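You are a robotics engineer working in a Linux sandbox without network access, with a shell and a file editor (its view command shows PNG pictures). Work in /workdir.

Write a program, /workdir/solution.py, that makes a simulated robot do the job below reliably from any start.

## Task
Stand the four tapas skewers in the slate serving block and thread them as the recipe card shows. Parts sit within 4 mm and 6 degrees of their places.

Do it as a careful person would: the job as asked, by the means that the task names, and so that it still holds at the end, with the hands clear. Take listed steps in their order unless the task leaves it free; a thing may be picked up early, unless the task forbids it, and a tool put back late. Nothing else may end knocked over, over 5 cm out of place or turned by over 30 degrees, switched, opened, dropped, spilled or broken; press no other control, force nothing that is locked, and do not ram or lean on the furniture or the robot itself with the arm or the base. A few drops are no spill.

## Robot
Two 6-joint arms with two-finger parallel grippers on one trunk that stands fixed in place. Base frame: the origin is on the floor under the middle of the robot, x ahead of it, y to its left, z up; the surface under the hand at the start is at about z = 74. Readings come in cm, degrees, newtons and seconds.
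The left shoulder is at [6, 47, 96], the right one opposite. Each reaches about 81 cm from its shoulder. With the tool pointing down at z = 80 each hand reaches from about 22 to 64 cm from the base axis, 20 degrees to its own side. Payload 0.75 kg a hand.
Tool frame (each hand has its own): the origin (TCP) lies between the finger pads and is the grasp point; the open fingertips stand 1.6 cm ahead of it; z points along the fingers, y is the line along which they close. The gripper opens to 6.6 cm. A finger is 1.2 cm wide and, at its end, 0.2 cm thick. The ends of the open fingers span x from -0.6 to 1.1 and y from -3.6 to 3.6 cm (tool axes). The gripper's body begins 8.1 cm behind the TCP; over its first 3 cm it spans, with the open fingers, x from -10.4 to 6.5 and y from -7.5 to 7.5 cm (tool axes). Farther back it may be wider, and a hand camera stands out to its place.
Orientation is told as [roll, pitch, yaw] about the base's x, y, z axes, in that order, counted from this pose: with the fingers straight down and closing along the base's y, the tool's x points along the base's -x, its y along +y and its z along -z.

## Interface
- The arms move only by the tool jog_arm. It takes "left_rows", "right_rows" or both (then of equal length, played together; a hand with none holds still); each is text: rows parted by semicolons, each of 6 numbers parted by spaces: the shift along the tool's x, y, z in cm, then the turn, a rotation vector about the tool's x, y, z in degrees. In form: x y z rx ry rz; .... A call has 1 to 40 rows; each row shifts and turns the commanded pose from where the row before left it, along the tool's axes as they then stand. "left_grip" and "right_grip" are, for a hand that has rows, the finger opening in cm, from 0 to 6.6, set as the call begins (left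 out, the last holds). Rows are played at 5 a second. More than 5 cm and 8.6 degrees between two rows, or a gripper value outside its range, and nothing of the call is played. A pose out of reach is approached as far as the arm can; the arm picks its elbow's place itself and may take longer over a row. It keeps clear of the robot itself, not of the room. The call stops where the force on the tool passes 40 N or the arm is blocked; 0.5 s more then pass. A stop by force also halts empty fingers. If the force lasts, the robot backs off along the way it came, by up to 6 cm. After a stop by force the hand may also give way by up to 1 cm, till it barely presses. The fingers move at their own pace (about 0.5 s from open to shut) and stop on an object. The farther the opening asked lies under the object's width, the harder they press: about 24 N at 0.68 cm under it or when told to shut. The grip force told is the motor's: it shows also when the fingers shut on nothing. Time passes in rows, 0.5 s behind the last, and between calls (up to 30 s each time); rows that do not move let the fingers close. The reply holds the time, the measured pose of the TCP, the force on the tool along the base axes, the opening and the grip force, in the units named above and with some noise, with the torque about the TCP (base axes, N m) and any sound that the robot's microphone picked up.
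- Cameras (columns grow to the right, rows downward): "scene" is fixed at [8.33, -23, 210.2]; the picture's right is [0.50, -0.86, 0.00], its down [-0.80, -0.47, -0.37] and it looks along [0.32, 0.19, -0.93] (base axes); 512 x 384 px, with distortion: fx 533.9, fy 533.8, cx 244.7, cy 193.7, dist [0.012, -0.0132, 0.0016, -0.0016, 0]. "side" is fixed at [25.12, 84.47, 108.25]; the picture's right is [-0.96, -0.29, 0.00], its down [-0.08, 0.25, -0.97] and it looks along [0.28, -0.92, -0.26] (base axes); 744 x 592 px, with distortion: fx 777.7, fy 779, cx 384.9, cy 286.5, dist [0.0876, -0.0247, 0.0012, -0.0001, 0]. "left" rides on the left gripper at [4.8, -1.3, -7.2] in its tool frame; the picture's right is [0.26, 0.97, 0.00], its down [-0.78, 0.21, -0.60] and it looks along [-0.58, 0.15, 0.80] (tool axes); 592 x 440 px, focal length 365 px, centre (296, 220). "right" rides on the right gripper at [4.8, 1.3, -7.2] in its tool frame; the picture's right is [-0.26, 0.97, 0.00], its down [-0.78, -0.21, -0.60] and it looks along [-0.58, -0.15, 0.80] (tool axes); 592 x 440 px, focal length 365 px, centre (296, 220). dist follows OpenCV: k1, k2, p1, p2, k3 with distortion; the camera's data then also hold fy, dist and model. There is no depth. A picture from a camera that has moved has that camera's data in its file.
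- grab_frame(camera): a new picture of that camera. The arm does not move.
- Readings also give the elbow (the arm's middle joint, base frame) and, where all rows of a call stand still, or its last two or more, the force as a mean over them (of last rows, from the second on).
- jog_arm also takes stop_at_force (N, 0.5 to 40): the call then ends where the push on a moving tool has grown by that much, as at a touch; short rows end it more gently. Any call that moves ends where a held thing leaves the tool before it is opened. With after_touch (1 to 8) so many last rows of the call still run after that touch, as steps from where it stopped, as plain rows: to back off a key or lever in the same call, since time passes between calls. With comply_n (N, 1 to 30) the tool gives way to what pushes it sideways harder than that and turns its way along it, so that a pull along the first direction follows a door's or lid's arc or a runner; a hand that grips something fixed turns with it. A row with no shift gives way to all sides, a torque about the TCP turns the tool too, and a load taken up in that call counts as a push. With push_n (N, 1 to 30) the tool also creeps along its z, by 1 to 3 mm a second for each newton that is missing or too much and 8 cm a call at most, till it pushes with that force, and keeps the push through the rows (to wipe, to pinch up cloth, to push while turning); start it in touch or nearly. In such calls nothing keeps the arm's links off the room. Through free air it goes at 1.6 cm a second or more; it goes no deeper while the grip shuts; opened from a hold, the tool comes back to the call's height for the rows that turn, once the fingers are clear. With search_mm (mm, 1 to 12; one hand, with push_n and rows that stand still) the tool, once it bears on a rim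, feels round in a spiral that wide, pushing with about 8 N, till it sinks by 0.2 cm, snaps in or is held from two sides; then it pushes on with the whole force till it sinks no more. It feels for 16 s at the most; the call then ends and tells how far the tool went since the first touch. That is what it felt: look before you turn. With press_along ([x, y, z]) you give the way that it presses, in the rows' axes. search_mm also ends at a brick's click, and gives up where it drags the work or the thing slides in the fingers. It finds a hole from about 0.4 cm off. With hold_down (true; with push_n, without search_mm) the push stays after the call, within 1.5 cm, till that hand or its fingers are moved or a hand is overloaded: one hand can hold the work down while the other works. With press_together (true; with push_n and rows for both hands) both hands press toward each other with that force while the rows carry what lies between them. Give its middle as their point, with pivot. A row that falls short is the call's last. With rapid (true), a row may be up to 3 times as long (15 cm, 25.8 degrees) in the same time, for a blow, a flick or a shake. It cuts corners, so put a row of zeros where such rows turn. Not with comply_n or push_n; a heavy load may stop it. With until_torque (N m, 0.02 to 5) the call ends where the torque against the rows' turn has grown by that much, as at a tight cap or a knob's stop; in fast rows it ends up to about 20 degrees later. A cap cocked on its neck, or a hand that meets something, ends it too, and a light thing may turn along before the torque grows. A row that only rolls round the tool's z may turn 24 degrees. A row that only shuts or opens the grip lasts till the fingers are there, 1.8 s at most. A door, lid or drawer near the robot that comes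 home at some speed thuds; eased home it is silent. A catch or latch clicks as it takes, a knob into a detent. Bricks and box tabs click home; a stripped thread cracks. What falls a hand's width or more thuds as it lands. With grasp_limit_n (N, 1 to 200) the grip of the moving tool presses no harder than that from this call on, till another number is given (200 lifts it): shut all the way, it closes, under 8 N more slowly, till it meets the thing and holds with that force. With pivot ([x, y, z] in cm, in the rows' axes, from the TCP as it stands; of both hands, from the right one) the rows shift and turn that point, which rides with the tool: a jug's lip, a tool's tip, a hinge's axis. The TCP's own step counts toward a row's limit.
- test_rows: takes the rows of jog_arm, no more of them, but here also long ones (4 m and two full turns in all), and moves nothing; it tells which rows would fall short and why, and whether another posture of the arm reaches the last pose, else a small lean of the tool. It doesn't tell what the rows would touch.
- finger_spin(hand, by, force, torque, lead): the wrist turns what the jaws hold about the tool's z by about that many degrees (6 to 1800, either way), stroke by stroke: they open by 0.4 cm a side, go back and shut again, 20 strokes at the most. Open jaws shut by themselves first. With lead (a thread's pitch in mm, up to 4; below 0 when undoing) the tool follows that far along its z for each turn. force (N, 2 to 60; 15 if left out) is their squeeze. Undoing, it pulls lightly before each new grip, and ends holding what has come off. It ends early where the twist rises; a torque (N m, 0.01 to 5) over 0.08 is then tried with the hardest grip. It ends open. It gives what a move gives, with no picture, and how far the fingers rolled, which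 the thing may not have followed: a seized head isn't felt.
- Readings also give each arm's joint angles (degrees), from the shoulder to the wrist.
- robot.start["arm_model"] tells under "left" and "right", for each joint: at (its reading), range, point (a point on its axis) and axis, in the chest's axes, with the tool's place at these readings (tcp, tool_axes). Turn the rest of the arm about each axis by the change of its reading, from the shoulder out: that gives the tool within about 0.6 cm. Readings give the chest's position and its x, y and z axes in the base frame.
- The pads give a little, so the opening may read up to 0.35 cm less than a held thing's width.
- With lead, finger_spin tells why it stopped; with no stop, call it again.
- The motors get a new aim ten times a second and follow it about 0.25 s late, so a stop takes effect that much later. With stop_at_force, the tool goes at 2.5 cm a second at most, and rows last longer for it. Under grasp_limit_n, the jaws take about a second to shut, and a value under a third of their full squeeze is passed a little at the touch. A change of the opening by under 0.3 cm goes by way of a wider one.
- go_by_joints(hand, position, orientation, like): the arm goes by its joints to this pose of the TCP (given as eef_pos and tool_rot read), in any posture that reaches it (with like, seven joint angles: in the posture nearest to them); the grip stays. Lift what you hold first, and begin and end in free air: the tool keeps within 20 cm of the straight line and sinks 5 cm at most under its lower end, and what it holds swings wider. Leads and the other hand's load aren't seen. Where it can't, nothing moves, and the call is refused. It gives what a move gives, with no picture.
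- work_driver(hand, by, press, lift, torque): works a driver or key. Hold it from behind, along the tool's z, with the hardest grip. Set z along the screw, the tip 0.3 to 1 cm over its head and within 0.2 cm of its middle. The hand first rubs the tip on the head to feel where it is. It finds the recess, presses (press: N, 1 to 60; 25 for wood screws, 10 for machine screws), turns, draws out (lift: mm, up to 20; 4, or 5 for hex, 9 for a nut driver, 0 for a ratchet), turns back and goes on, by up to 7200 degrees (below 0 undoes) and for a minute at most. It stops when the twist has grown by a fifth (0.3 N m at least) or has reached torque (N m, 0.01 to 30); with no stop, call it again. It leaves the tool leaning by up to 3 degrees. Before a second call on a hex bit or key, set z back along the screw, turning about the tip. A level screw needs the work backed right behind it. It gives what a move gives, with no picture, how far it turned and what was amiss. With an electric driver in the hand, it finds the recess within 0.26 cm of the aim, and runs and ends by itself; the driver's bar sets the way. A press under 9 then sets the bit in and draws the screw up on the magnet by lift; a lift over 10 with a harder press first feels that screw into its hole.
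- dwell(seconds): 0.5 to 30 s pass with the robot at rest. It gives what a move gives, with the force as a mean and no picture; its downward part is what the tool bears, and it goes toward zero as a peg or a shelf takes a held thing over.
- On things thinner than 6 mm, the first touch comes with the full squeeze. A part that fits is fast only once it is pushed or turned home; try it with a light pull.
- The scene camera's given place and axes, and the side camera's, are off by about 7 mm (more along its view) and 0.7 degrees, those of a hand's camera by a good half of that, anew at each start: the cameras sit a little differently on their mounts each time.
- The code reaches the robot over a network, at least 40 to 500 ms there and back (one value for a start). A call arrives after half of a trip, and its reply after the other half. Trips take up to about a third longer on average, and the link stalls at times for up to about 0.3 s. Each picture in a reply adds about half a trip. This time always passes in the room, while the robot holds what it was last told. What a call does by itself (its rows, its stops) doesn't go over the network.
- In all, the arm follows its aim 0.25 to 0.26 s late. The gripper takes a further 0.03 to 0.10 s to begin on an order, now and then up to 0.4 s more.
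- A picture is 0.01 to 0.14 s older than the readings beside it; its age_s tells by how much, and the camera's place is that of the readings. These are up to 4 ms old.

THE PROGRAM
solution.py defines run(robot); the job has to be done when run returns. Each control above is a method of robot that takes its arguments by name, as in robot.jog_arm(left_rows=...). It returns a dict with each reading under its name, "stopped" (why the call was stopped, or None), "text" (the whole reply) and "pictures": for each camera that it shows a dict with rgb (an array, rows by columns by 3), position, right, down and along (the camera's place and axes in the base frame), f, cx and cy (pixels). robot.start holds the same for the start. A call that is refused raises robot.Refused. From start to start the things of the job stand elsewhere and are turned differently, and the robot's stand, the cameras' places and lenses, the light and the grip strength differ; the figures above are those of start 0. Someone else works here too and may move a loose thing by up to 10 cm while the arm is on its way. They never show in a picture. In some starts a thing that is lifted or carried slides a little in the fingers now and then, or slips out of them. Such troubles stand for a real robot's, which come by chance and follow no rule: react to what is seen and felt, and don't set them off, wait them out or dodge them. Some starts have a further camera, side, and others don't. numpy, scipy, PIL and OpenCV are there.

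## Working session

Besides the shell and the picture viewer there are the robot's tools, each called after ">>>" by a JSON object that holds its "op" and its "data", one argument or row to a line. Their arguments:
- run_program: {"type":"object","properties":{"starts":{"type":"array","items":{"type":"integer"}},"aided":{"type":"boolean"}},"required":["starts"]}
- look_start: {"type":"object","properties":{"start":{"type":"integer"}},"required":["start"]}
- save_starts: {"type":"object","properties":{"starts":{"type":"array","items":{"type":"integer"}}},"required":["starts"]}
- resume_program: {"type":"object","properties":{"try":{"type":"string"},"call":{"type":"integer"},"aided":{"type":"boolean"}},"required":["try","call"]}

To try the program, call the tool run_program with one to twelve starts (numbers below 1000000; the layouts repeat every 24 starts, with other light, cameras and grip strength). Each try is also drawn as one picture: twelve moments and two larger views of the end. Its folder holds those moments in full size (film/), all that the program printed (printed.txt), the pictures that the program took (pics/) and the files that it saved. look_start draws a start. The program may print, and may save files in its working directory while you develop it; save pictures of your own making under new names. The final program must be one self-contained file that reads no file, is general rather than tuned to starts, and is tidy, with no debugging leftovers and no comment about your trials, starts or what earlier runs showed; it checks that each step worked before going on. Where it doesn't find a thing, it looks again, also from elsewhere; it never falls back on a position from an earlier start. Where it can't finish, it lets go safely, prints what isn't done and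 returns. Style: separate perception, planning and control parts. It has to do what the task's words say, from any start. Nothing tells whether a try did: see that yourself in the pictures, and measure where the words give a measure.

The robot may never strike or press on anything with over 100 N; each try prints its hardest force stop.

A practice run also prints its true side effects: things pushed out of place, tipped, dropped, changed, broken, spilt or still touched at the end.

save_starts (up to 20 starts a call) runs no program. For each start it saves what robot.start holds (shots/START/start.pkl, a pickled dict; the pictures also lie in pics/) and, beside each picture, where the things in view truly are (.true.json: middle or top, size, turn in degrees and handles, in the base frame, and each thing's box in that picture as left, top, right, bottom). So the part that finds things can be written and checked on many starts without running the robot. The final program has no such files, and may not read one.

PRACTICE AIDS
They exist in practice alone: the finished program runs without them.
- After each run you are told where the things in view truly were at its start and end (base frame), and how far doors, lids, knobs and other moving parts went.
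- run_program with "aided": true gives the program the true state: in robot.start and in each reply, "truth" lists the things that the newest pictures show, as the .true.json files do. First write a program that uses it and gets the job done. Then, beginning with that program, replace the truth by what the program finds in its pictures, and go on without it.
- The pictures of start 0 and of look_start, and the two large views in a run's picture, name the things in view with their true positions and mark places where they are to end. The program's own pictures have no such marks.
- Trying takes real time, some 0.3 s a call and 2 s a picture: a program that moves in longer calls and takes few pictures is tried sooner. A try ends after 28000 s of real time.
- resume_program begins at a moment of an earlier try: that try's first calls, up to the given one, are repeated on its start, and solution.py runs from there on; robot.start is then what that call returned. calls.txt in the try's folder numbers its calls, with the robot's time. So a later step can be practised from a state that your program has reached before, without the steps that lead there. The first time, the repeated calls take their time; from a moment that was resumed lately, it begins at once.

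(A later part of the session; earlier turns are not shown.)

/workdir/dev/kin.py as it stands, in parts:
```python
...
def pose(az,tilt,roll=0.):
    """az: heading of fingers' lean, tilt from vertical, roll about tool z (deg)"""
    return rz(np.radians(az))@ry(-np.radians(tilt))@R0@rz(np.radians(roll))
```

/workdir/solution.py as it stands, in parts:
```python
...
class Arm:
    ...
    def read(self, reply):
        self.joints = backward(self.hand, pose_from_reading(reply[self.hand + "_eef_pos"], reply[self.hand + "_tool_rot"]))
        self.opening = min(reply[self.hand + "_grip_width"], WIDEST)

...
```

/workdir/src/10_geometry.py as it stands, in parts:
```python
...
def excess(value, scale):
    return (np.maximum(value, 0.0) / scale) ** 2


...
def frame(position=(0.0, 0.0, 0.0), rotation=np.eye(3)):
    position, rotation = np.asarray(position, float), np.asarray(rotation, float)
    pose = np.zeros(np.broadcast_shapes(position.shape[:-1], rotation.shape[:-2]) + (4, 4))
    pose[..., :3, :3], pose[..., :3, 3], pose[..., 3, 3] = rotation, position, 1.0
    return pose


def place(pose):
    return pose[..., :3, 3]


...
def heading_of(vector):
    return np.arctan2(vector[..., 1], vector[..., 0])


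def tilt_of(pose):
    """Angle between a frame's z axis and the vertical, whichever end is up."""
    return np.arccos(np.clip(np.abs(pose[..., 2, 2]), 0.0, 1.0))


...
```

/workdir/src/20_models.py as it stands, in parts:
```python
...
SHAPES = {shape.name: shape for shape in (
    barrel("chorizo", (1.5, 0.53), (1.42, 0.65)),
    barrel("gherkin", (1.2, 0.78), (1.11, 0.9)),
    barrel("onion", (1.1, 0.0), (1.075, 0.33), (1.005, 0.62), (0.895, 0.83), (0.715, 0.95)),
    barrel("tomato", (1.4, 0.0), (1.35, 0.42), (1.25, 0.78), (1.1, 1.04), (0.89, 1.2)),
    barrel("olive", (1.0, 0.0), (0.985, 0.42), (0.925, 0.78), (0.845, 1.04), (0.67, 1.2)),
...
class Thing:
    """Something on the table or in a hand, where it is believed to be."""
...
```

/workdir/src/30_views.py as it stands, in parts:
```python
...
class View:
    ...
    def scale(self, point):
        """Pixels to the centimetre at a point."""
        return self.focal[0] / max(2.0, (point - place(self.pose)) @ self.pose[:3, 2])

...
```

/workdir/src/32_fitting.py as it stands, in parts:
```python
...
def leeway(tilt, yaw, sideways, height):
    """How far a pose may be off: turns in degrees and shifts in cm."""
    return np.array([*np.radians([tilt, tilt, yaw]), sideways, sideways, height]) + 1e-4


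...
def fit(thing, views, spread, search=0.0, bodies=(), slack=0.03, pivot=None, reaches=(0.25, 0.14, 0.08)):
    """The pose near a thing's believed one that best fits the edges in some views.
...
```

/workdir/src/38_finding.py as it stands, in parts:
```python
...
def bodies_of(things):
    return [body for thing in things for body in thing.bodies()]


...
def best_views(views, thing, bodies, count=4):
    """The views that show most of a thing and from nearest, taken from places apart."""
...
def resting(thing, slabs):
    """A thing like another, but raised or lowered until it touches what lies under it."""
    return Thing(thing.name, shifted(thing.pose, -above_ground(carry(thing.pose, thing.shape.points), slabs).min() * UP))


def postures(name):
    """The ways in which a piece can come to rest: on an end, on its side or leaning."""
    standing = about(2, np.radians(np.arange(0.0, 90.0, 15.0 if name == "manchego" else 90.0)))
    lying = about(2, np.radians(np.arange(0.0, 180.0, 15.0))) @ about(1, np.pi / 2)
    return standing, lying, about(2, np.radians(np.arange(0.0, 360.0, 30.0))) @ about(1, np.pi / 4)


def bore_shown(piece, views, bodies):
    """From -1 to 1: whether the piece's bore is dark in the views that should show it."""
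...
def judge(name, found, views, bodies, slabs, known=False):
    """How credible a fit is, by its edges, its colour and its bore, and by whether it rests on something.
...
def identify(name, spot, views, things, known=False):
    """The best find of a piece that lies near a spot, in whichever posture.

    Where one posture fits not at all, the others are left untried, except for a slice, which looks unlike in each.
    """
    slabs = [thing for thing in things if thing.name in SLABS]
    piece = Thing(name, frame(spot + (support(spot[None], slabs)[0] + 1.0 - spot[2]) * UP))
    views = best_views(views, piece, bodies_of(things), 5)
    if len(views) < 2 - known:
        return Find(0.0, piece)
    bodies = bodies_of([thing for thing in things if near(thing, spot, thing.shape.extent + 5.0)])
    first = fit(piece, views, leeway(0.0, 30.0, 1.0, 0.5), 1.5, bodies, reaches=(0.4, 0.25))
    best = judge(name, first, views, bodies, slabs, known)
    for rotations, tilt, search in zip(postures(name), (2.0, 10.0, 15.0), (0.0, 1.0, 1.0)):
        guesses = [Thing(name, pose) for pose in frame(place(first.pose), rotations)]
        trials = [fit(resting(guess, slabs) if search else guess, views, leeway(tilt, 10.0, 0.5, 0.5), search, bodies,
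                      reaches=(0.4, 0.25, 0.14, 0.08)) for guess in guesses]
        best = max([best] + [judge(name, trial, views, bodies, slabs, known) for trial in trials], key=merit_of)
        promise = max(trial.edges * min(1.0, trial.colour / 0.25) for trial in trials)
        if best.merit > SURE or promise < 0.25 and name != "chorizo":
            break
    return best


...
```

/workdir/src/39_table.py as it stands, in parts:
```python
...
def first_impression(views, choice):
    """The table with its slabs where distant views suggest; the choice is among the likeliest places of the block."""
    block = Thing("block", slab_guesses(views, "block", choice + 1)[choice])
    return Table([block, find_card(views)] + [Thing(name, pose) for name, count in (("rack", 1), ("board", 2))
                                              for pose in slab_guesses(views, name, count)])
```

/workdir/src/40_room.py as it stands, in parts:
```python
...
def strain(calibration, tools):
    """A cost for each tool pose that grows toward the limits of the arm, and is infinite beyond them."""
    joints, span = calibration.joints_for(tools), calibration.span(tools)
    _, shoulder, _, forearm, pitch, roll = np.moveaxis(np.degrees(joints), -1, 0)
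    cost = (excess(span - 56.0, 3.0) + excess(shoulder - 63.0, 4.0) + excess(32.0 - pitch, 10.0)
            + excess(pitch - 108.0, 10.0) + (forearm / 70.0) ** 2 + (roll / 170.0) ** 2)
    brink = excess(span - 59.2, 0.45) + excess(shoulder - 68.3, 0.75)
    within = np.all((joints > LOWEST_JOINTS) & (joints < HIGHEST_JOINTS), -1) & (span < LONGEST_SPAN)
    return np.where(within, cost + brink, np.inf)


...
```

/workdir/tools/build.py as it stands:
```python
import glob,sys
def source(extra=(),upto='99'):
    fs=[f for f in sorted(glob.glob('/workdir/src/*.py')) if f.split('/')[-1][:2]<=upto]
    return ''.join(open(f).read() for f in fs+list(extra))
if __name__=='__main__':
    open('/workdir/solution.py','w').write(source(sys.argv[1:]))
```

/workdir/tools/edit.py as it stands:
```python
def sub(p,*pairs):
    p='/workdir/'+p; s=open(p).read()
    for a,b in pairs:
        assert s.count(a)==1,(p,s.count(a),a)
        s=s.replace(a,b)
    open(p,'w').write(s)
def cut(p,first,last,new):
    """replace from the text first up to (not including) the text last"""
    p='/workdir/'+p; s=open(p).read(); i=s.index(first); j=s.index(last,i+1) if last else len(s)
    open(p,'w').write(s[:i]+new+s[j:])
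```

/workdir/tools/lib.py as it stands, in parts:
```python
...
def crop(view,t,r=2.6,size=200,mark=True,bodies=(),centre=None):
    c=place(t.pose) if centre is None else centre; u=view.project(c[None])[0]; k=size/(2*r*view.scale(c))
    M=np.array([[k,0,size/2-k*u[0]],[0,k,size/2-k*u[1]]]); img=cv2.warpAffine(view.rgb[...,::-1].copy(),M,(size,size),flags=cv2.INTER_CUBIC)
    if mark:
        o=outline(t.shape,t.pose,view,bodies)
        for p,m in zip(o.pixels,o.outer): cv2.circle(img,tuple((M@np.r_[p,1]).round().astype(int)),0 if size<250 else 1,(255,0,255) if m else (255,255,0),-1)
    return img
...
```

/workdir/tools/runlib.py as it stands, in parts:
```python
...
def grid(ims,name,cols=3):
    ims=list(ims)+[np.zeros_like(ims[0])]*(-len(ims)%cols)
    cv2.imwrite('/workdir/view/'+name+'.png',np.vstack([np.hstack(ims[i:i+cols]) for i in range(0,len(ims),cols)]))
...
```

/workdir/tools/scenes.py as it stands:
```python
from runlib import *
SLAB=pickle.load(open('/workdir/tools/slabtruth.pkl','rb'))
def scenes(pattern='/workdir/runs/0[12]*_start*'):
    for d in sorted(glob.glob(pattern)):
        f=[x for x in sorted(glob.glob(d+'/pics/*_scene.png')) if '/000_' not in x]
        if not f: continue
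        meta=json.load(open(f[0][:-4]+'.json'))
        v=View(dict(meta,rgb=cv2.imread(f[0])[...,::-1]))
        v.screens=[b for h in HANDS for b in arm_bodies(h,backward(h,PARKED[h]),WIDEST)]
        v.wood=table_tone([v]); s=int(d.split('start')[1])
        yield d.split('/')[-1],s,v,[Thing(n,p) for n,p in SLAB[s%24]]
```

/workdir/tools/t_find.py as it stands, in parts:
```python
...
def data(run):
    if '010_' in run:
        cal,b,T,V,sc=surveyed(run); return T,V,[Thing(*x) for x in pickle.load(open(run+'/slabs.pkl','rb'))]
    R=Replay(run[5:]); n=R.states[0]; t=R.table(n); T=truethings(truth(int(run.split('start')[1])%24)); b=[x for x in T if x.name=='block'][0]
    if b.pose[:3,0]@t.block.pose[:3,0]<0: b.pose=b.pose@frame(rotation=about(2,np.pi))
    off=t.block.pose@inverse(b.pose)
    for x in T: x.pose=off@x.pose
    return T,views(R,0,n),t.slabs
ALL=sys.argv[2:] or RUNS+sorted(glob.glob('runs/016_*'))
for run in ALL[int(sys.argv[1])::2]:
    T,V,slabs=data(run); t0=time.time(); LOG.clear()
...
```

```bash
cd /workdir; cat > tools/_e.py <<'E'
from edit import *
sub('src/40_room.py',('excess(span - 59.2, 0.45)','excess(span - 59.0, 0.3)'))
E
python3 tools/_e.py; cat /tmp/a0 | tail -4; (./py tools/t_plan.py 0 > /tmp/p0 & ./py tools/t_plan.py 1 > /tmp/p1; wait); cat /tmp/p0 /tmp/p1 | sort -n
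```

```text
030_start50809 0.89 0.95 0.71 0.91 0.94 0.95 0.73 0.93 0.94 0.91 0.88 0.99 0.94 0.94 0.77 0.79 1.1s
030_start50809 0.92 0.81 0.86 0.89 0.81 0.85 0.89 0.79 0.80 0.92 0.81 0.89 0.89 0.80 0.89 0.89 0.5s
030_start50809 0.83 0.94 0.93 0.75 0.88 0.95 0.96 0.85 0.84 0.83 1.05 0.93 0.85 0.91 0.92 0.67 0.6s
029_start60073 0.67 0.77 0.99 0.99 0.93 0.88 0.64(24,0.7) 0.94 0.85 0.80 0.88 0.89 0.92 0.85 0.91 0.88 1.1s
0: skR1(12) skR2 skR3 skL0(10) ghR1(10) chR2 ghR3 chL0 onR3 maL2(8) onL1 maL0 toR1(8) toR3 olL2 olL0 t18
1: skR0(9) skR1 skR2 skR3 chR0(13)d4 chL2(12) ghR1 ghR3 maL_(20) maR0(12)d2 onR1 maL_(11) maR2 onR3 olL2(11) olL_(16) olR0(8) toR1 toR3 t30
2: skR0 skL3(7) skL2 skL1 ghR_(9) ghL3(10)d2 chL2 ghR_(13) ghL1 chL0 onR1(10) onR_(15) onL3(7) maL2(8) maL0 toR1(11) toR_(15) toL3 olL2 olL0 t21
3: skR0 skR1 skR2 skR3 ghR1 ghR3 chL2 chL0 onR3 maL2 onL1 maL0 toR1 toR3 olL2 olL0 t37
4: skR1(7) skR2 skR3 skL0 chL2 ghR3 ghL1 chL0 onR1 maL2 onR3 maL0 toR1 olL2 toR3 olL0 t21
5: maR_(21) skR0(10) skR1 skR2 skR3 ghR1 chR2 ghR3 chL0 maR2 onR3 onL1 maL0 toR1 olL2 toR3 olL0 t31
6: skR3 skR2 skR1 skR0 ghR3 chL2 chL0 ghR1 onR3 maL2 maL0 onR1 toL3 olL2 olL0 toR1 t51
7: skR0 skR1 skR2 skR3 ghR1 chL0 chR2 ghR3 maL2 onR1 maL0 onR3 olL2 toR1 olL0 toR3 t32
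8: skR0 skR1 skR2 skR3 chL0 ghR1 chR2 ghR3 maL_(10) maL0 maL_(15) maR2 onR1 onR3 olL2 olL0 toR1 toR3 t37
9: skR3 skR2(10) skR1 skR0 ghR3 ghR1 chR0 chL2 onR3 onR1 maR0 maL2 toR3 toR1 olL2 olL0 t37
10: skR0 skR1 skR2 skR3 chL0 ghR1 chR2 ghR3 maL_(9) maL0 onR1 maL_(19) maR2 onR3 olL0 toR1 olL2 toR3 t35
11: skR0 skR1 skR2 skR3 chL0 ghR1 chR2(9) ghR3 maL0 onR1 maR2 onR3 olL0 toR1 olR2(7) toR3 t35
12: skR1 skR_(19) skL0 skR2 skR3 ghR1(9) chL0 chL2 ghR3 onR1 maL0 maL2 onR3 olL0 olL2 toL1 toR3 t22
13: onL_(13) skR0(7) skR1 skR2 skR3 ghR1 chL2 chL0 ghR3 onL1 maL2 maL0 onR3 toR1 olL2 olL0 toR3 t30
14: skR0 skR1 skR2 skR3 chL0 ghR1 chR2 ghR3 maL0 onR1 maR2 onR3 olL2(10) olL0 toR1 toR3 t31
15: skL3(22) skR_(19) skL2 skR_(19) skL1 skR_(19) skL0 ghR3(19)d2 ghR_(10) ghL1 chL2(7) chL0 onR_(19) onL3(12) onR1(11) maL2 maL0 toR_(18) toL3(11) toR_(8) toL1 olL2 olL0 t50
16: skR0 skR1 skR2 skR3 chR0 ghR1 chR2 ghR3 maL_(8) maR0 onR1 maL_(21) maR2 onR3 olL0 toR1 olR2 toR3 t45
17: skR3 skR2 skR1 skR0 ghR3 ghR1 chL2 chL0 onR3 onR1 maL2 maL0 toR3 toR1 olL2 olL0 t51
18: skR3 skR2 skR1 skR0 chL2(8) chL0 ghR3 ghR1 maL0 onR3 maR2 onR1 olL0 toR3 olR2 toR1 t28
19: onL_(16) skR1 skR2 skR3 skL0 chL2 ghL1 ghR3 chL0 onL1 maL2 onR3 maL0 olL2 toL1 toR3 olL0 t28
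20: skR0 skR1 skR2 skR3 chL0 ghR1 chL2 ghR3 maL0 onR1 maL2 onR3 olL0 toR1 olR2 toR3 t23
21: skR3 skR2 skR1 skR0 ghR3 chL2 ghR1 chL0 onR3 maL2 onR1 maL0 toR3 olL2 toR1 olL0 t33
22: skR3 skR2 skR1 skR0 ghR1(7) ghL3 chL2 chL0 onR1 onL3 maL2 maL0 toR3 toR1 olL2 olL0 t38
23: skR1 skR2 skR3 skL0(10) chL2 ghR3 ghL1 chL0 onR1 maL2 onR3 maL0 toR1(10) olL2 toR3 olL0 t32
```

```bash
cd /workdir; L=$(ls -d runs/022_* runs/027_* runs/030_start600[03]* runs/030_start60026); (./py tools/t_find.py 0 $L > /tmp/p0 2>&1 & ./py tools/t_find.py 1 $L > /tmp/p1 2>&1; wait); cat /tmp/p0 /tmp/p1
```

```text
022_start84 12 tried 12 27s 
    GOT tomato m0.79 tilt 0 at [ 40.57 -21.8   75.2 ]
022_start86 12 tried 41 36s 
    GOT tomato m0.68 tilt 79 at [ 65.   -58.92  75.4 ]
    GOT tomato m0.72 tilt 1 true tomato [ 0.03 -0.13  0.01] tilt 0
    GOT onion m0.73 tilt 1 true onion [ 0.   -0.09  0.06] tilt 0
    rej onion m0.70 tilt 86 true manchego [0.13 0.17 0.1 ] tilt 0
022_start88 12 tried 13 27s 
022_start90 12 tried 12 27s 
022_start92 12 tried 12 31s 
022_start94 12 tried 12 35s 
027_start31219 12 tried 12 29s 
027_start50102 12 tried 12 31s 
027_start50304 12 tried 12 28s 
027_start50506 12 tried 41 38s 
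    GOT olive m0.73 tilt 84 true olive [0.05 0.03 0.02] tilt 84
    GOT onion m0.72 tilt 2 true onion [-0.12  0.02  0.07] tilt 0
    rej onion m0.72 tilt 2 true onion [-0.1   0.03  0.07] tilt 0
    rej onion m0.77 tilt 87 true gherkin [ 0.13 -0.57  0.2 ] tilt 0
027_start50708 12 tried 12 26s 
027_start50910 12 tried 18 33s 
    GOT manchego m0.76 tilt 82 true manchego [0.08 0.23 0.19] tilt 90
    GOT tomato m0.80 tilt 1 at [ 42.4  -26.48  75.21]
030_start60000 12 tried 13 26s 
    GOT gherkin m0.70 tilt 1 true gherkin [-0.41  0.04  0.01] tilt 0
030_start60002 12 tried 18 30s 
    GOT manchego m0.74 tilt 83 true manchego [-0.15 -0.03  0.18] tilt 90
    rej manchego m0.76 tilt 0 true manchego [-0.16  0.14  0.  ] tilt 0
    rej manchego m0.66 tilt 0 true manchego [-0.18  0.14  0.  ] tilt 0
030_start60039 12 tried 41 43s 
    GOT onion m0.71 tilt 1 true onion [ 0.06 -0.27  0.06] tilt 0
    rej onion m0.66 tilt 86 true onion [ 0.08 -0.23  0.2 ] tilt 0
022_start85 12 tried 41 43s 
    rej onion m0.76 tilt 81 true onion [ 0.11 -0.06  0.01] tilt 99
    rej onion m0.76 tilt 81 true onion [ 0.11 -0.07  0.01] tilt 99
    GOT onion m0.78 tilt 82 true onion [ 0.11 -0.07  0.01] tilt 99
022_start87 12 tried 43 49s 
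    GOT tomato m0.74 tilt 0 at [ 39.12 -19.07  75.2 ]
    rej tomato m0.66 tilt 0 true tomato [-0.03 -0.13  0.  ] tilt 0
    GOT tomato m0.67 tilt 1 true tomato [-0.03 -0.14  0.01] tilt 0
    rej tomato m0.70 tilt 0 at [ 39.11 -19.05  75.2 ]
    GOT onion m0.69 tilt 86 true onion [ 0.02 -0.29  0.2 ] tilt 0
    rej onion m0.66 tilt 86 true onion [-0.01 -0.31  0.19] tilt 0
022_start89 12 tried 12 30s 
022_start91 12 tried 12 31s 
022_start93 12 tried 12 31s 
022_start95 12 tried 14 32s 
    GOT tomato m0.75 tilt 80 true tomato [ 0.13 -0.05  0.  ] tilt 101
    rej tomato m0.75 tilt 80 true tomato [ 0.13 -0.03 -0.  ] tilt 101
027_start50001 12 tried 12 32s 
027_start50203 12 tried 12 25s 
027_start50405 12 tried 14 27s 
    GOT tomato m0.77 tilt 1 true tomato [-0.29  0.13  0.02] tilt 0
    rej tomato m0.77 tilt 1 true tomato [-0.29  0.13  0.02] tilt 0
027_start50607 12 tried 12 25s 
027_start50809 12 tried 12 27s 
    GOT gherkin m0.73 tilt 88 true gherkin [-0.07 -0.    0.32] tilt 0
027_start51011 12 tried 12 25s 
    GOT tomato m0.80 tilt 1 at [ 37.49 -47.91  75.21]
030_start60001 12 tried 12 26s 
030_start60026 12 tried 12 26s 
```

```bash
cd /workdir; grep -E "=== .*tomato|update" runs/022_start86/notes.txt | cut -c1-200; grep -E "update" runs/022_start87/notes.txt runs/027_start50809/notes.txt | head -3| cut -c1-250; grep -m1 update runs/027_start50809/notes.txt; cat > tools/_a.py <<'E'
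from t_find import *
for run,name,at in (('runs/022_start87','onion',None),('runs/027_start50809','gherkin',None)) if 0 else (): pass
E
sed -i 's/^ALL=sys/if __name__!="__main__": sys.argv=["",0,"x"]\nALL=sys/; s/^for run in ALL\[int(sys.argv\[1\])::2\]:/for run in ALL[int(sys.argv[1])::2] if __name__=="__main__" else ():/' tools/t_find.py
cat > tools/_a.py <<'E'
from t_find import *
ims=[]
for run,name in (('runs/022_start87','onion'),('runs/027_start50809','gherkin')):
    T,V,slabs=data(run)
    for t in [t for t in T if t.name==name]:
        th=slabs+[x for x in T if x.name=='skewer']; bodies=bodies_of(th)
        W=best_views(V,t,bodies,5); first=fit(Thing(name,t.pose),W,leeway(0,30,1,.5),1.5,bodies,reaches=(.4,.25))
        out=[]
        for s in (0,0.5,1.0):
            f=fit(resting(Thing(name,first.pose),slabs) if s else Thing(name,first.pose),W,leeway(2,10,.5,.5),s,bodies,reaches=(.4,.25,.14,.08)); out.append('%.2f e%.2f b%.2f z%.2f'%(judge(name,f,W,bodies,slabs).merit,f.edges,bore_shown(Thing(name,f.pose),W,bodies),f.pose[2,3]-t.pose[2,3]))
        g=identify(name,place(t.pose),V,th); print(run,place(t.pose),out,'%.2f'%g.merit,np.degrees(tilt_of(g.thing.pose)),bore_shown(g.thing,W,bodies),[round(v.scale(place(t.pose))) for v in W])
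        ims+=[crop(v,g.thing,2.4,200) for v in W]+[np.zeros((200,200,3),np.uint8)]*(5-len(W))
grid(ims,'a',5)
E
./py tools/_a.py
```

```text
75 update 33 views; missing {} stacks [0, 0, 0, 0] blk [ 36.44 -18.41  74.  ] ['chorizo [49.61  8.15 75.46] t45 h168']
519 === right tomato [ 66.72 -28.1   75.21] t1 h0 -> 1 cost 1.2 lean 20 drop 0.0 open 4.4
538 update 3 views; missing {} stacks [4, 3, 4, 3] blk [ 36.44 -18.41  74.  ] []
538 === right tomato [ 65.   -58.97  75.2 ] t0 h0 -> 1 cost 1.7 lean 20 drop 0.0 open 4.4
571 === right tomato [ 74.   -31.51  75.2 ] t0 h0 -> 3 cost 4.2 lean 40 drop 0.0 open 4.4
614 update 4 views; missing {} stacks [4, 4, 4, 4] blk [ 36.47 -18.42  74.  ] []
639 update 3 views; missing {} stacks [4, 4, 4, 4] blk [ 36.45 -18.37  74.  ] []
653 update 4 views; missing {} stacks [4, 4, 4, 4] blk [ 36.47 -18.4   74.  ] []
runs/022_start87/notes.txt:76 update 33 views; missing {} stacks [0, 0, 0, 0] blk [59.4  8.  74. ] ['onion [ 43.52 -24.96  76.38] t62 h-91']
runs/022_start87/notes.txt:164 update 3 views; missing {} stacks [0, 0, 0, 1] blk [59.4  8.  74. ] ['skewer [ 25.88 -13.75  74.7 ] t89 h90']
runs/022_start87/notes.txt:807 update 5 views; missing {} stacks [4, 4, 4, 4] blk [59.38  7.99 74.  ] []
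77 update 33 views; missing {} stacks [0, 0, 0, 0] blk [58.7  -9.24 74.  ] ['chorizo [62.19 18.85 75.5 ] t50 h-1']
runs/022_start87 [ 64.44 -29.91  74.9 ] ['0.81 e0.69 b1.00 z0.09', '0.80 e0.68 b1.00 z0.09', '0.81 e0.69 b1.00 z0.09'] 0.80 1.7943953848345537 1.0 [13, 12, 10, 9, 11]
runs/022_start87 [ 43.55 -24.67  76.1 ] ['0.82 e0.70 b1.00 z0.23', '0.71 e0.64 b0.60 z-0.05', '0.70 e0.63 b0.60 z-0.05'] 0.80 2.4686689180750814 1.0 [12, 10, 10, 9, 10]
runs/027_start50809 [ 39.25 -44.7   74.9 ] ['0.70 e0.75 b0.71 z0.12', '0.69 e0.75 b0.71 z0.12', '0.69 e0.75 b0.73 z0.12'] 0.74 88.21411406005559 0.19596763 [11, 10, 8, 6, 5]
runs/027_start50809 [ 64.37 -42.38  74.9 ] ['0.84 e0.81 b0.30 z0.03', '0.85 e0.81 b0.29 z0.03', '0.85 e0.81 b0.29 z0.03'] 0.85 0.2733169806308808 0.28742403 [12, 6, 6, 9, 6]
```

View /workdir/view/a.png

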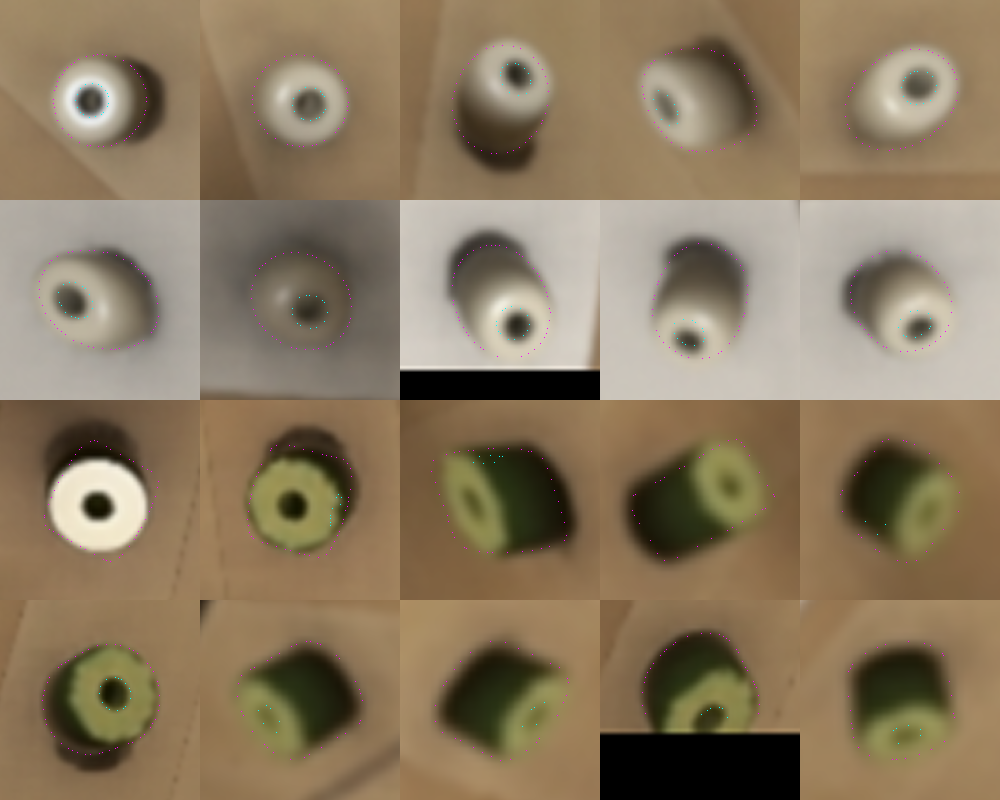

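```bash
cd /workdir; cat > tools/_e.py <<'E'
from edit import *
sub('src/38_finding.py',
('''    Where one posture fits not at all, the others are left untried, except for a slice, which looks unlike in each.
''','''    A round piece looks much alike in each posture, so the first fit serves them all; a slice is sought anew in each.
'''),
('''    for rotations, tilt, search in zip(postures(name), (2.0, 10.0, 15.0), (0.0, 1.0, 1.0)):
        guesses = [Thing(name, pose) for pose in frame(place(first.pose), rotations)]
        trials = [fit(resting(guess, slabs) if search else guess, views, leeway(tilt, 10.0, 0.5, 0.5), search, bodies,
                      reaches=(0.4, 0.25, 0.14, 0.08)) for guess in guesses]
''','''    anew = name == "chorizo"
    for rotations, tilt in zip(postures(name), (2.0, 10.0, 15.0)):
        guesses = [Thing(name, pose) for pose in frame(place(first.pose), rotations)]
        trials = [fit(resting(guess, slabs) if anew else guess, views, leeway(tilt, 10.0, 0.5, 0.5), 1.0 * anew, bodies,
                      reaches=(0.4, 0.25, 0.14, 0.08)) for guess in guesses]
'''),
('promise < 0.25 and name != "chorizo":','promise < 0.25 and not anew:'))
E
python3 tools/_e.py; L=$(ls -d runs/022_start8[5-7] runs/022_start9[0-3] runs/027_start50[158]0? runs/030_start6000[02] runs/030_start60026); (./py tools/t_find.py 0 $L > /tmp/p0 2>&1 & ./py tools/t_find.py 1 $L > /tmp/p1 2>&1; wait); cat /tmp/p0 /tmp/p1; ./py tools/t_ident.py | tail -4
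```

```text
022_start85 12 tried 41 38s 
    rej onion m0.76 tilt 81 true onion [ 0.11 -0.06  0.01] tilt 99
    rej onion m0.75 tilt 84 true onion [ 0.13 -0.05 -0.  ] tilt 99
    GOT onion m0.77 tilt 81 true onion [ 0.11 -0.07  0.01] tilt 99
022_start87 12 tried 43 41s 
    GOT tomato m0.74 tilt 0 at [ 39.12 -19.07  75.2 ]
    rej tomato m0.66 tilt 0 true tomato [-0.03 -0.13  0.  ] tilt 0
    GOT tomato m0.67 tilt 1 true tomato [-0.03 -0.14  0.01] tilt 0
    rej tomato m0.70 tilt 0 at [ 39.11 -19.05  75.2 ]
    GOT onion m0.68 tilt 62 true onion [-0.02 -0.29  0.28] tilt 0
    rej onion m0.65 tilt 64 true onion [ 0.01 -0.25  0.27] tilt 0
022_start91 12 tried 12 29s 
022_start93 12 tried 12 29s 
027_start50506 12 tried 41 39s 
    GOT olive m0.74 tilt 85 true olive [0.04 0.03 0.02] tilt 84
    GOT onion m0.72 tilt 2 true onion [-0.12  0.02  0.07] tilt 0
    rej onion m0.72 tilt 2 true onion [-0.1   0.03  0.07] tilt 0
030_start60000 12 tried 13 28s 
    GOT gherkin m0.70 tilt 1 true gherkin [-0.41  0.04  0.01] tilt 0
030_start60026 12 tried 20 34s 
    GOT manchego m0.69 tilt 84 true manchego [-0.08  0.02  0.16] tilt 90
    rej manchego m0.74 tilt 0 true manchego [-0.19  0.09  0.  ] tilt 0
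    rej manchego m0.71 tilt 0 true manchego [-0.16  0.17  0.  ] tilt 0
022_start86 12 tried 41 32s 
    GOT tomato m0.68 tilt 0 at [ 65.   -58.97  75.2 ]
    GOT tomato m0.72 tilt 1 true tomato [ 0.03 -0.13  0.01] tilt 0
    GOT onion m0.73 tilt 1 true onion [ 0.   -0.09  0.06] tilt 0
022_start90 12 tried 12 25s 
022_start92 12 tried 12 27s 
027_start50102 12 tried 12 34s 
027_start50809 12 tried 12 29s 
    GOT gherkin m0.71 tilt 2 true gherkin [-0.03 -0.03  0.04] tilt 0
030_start60002 12 tried 18 34s 
    GOT manchego m0.74 tilt 83 true manchego [-0.15 -0.03  0.18] tilt 90
    rej manchego m0.76 tilt 0 true manchego [-0.16  0.14  0.  ] tilt 0
    rej manchego m0.66 tilt 0 true manchego [-0.18  0.14  0.  ] tilt 0
030_start50809 0.89 0.95 0.71 0.91 0.94 0.95 0.73 0.93 0.94 0.91 0.88 0.99 0.94 0.94 0.77 0.79 1.0s
030_start50809 0.92 0.81 0.86 0.89 0.81 0.85 0.89 0.79 0.80 0.92 0.81 0.89 0.89 0.80 0.89 0.89 0.6s
030_start50809 0.83 0.94 0.93 0.75 0.88 0.95 0.96 0.85 0.84 0.83 1.05 0.93 0.85 0.91 0.92 0.67 0.6s
029_start60073 0.67 0.77 0.99 0.99 0.93 0.88 0.64(24,0.7) 0.94 0.85 0.80 0.88 0.89 0.92 0.85 0.91 0.88 1.1s
```

```bash
cd /workdir; sed -n 1,40p src/42_looks.py; cat > tools/_a.py <<'E'
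from scenes import *
for name,s,v,S in scenes('/workdir/runs/030_start60015'):
    T=first_impression([v],0)
    for t in T.slabs: print(t.name,place(t.pose),np.degrees(heading_of(t.pose[:3,0])).round())
    print()
    for t in S: print(t.name,place(t.pose),np.degrees(heading_of(t.pose[:3,0])).round())
print(np.array([[*place(p)[:2],np.degrees(heading_of(p[:3,0]))] for L in range(24) for n,p in SLAB[L] if n=='card']).round().T, SHAPES['card'].corners)
E
./py tools/_a.py
```

```text
# =============================================================================
# Planning: where to look from
# =============================================================================

def lookouts(calibration, room, random):
    """Random tool poses high over the table from which the hand's camera looks down."""
    side = np.sign(SHOULDER[calibration.hand][1])
    joints = np.radians(random.uniform([-35, -25, -55, -45, 45, -160], [70, 55, 45, 45, 115, 160], (9000, 6)))
    tools = calibration.tool(joints * [-side, 1, 1, 1, 1, 1])
    x, y, z = place(tools).T
    tools = tools[(x > 24.0) & (x < 72.0) & (side * y > -14.0) & (side * y < 62.0) & (z > 93.0) & (z < 108.0)
                  & ((tools @ calibration.mount())[:, 2, 2] < -0.62) & (tools[:, 2, 2] < -0.6)]
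    tools = tools[np.isfinite(strain(calibration, tools))]
    return tools[room.clearance(calibration.hand, shifted(tools, -2.0 * UP), WIDEST) >= AMPLE]


def prospects(calibration, tools, points, opening=WIDEST, load=None):
    """For each tool pose and point, how well the camera would see it: 0 if not at all, else its pixels to the cm."""
    lens, mount = calibration.lens, calibration.mount()
    local = carry(inverse(tools @ mount), points)
    seen = lens.within(lens.pixels(local), 15.0)
    for body, pose in finger_bodies(np.eye(4), opening) + (load.bodies() if load else []):
        camera = inverse(pose) @ mount
        seen[seen] = ~body.cuts(place(camera), carry(camera, local[seen]), 0.2)
    return seen * lens.focal[0] / np.linalg.norm(local, axis=-1)


def in_order(calibration, tools, start):
    """Tool poses ordered so that each is near the one before."""
    joints, left, ordered = [calibration.joints_for(tool) for tool in tools], list(range(len(tools))), []
    while left:
        ordered.append(min(left, key=lambda index: np.abs((joints[index] - start) * [2, 2, 2, 1, 1, 1]).max()))
        start = joints[ordered[-1]]
        left.remove(ordered[-1])
    return [tools[index] for index in ordered]


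def calibration_poses(calibration, room, block, random, count=8):
block [54.  11.5 74. ] 136.0
card [72.42 -0.8  74.  ] 1.0
rack [58.5 -5.5 74. ] 172.0
board [50. 35. 74.] 0.0
board [56.  11.5 74. ] 128.0

block [59.4  8.  74. ] -44.0
card [74.91  0.16 74.  ] -1.0
rack [ 60.25 -10.5   74.  ] 6.0
board [52.31 34.25 74.  ] 0.0
board [ 50.19 -22.12  74.  ] 1.0
[[ 73.  74.  76.  69.  72.  74.  78.  76.  73.  70.  75.  72.  73.  74.  75.  75.  71.  70.  73.  74.  73.  67.  74.  74.]
 [ -7.  -3.  13.   0.  -2.   1.   3. -15. -14.   5. -14.  -5.   3.  -0.  -5.   0. -14.   3. -17.  10. -11.  -3.   5.   3.]
 [  1.  -1.  -1.   3.   0.   8.   3.   1.  -2.   4.  -2.   4.   2.   4.  -8.  -1.  -2.   5.   4.  -6.  -4.  -7.   2.  -3.]] [[  0.   -21.     0.  ]
 [ 14.85 -21.    25.72]
 [  0.    21.     0.  ]
 [ 14.85  21.    25.72]
 [  0.26 -21.    -0.15]
 [ 15.11 -21.    25.57]
 [  0.26  21.    -0.15]
 [ 15.11  21.    25.57]]
```

```bash
cd /workdir; python3 tools/build.py dev/record.py dev/trace.py; python3 -m py_compile solution.py && grep -n "def first_impression" solution.py; cp -r src keep/src_031
```

```text
1376:def first_impression(views, choice):
```

```bash
cd /workdir && ls && wc -l solution.py src/* && python3 -c "import ast;ast.parse(open('solution.py').read());print('ok')" && ls runs 2>/dev/null | tail -5
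```

```text
__pycache__
dev
keep
pics
py
runs
shots
solution.py
src
start0
tools
view
  2768 solution.py
   219 src/10_geometry.py
   162 src/20_models.py
   201 src/30_views.py
    95 src/32_fitting.py
   142 src/35_calibration.py
    81 src/36_close.py
   341 src/38_finding.py
   139 src/39_table.py
   139 src/40_room.py
    94 src/42_looks.py
   146 src/45_grasps.py
   216 src/47_plan.py
   162 src/50_arm.py
   532 src/60_job.py
  5437 total
ok
030_start60001
030_start60002
030_start60015
030_start60026
030_start60039
```

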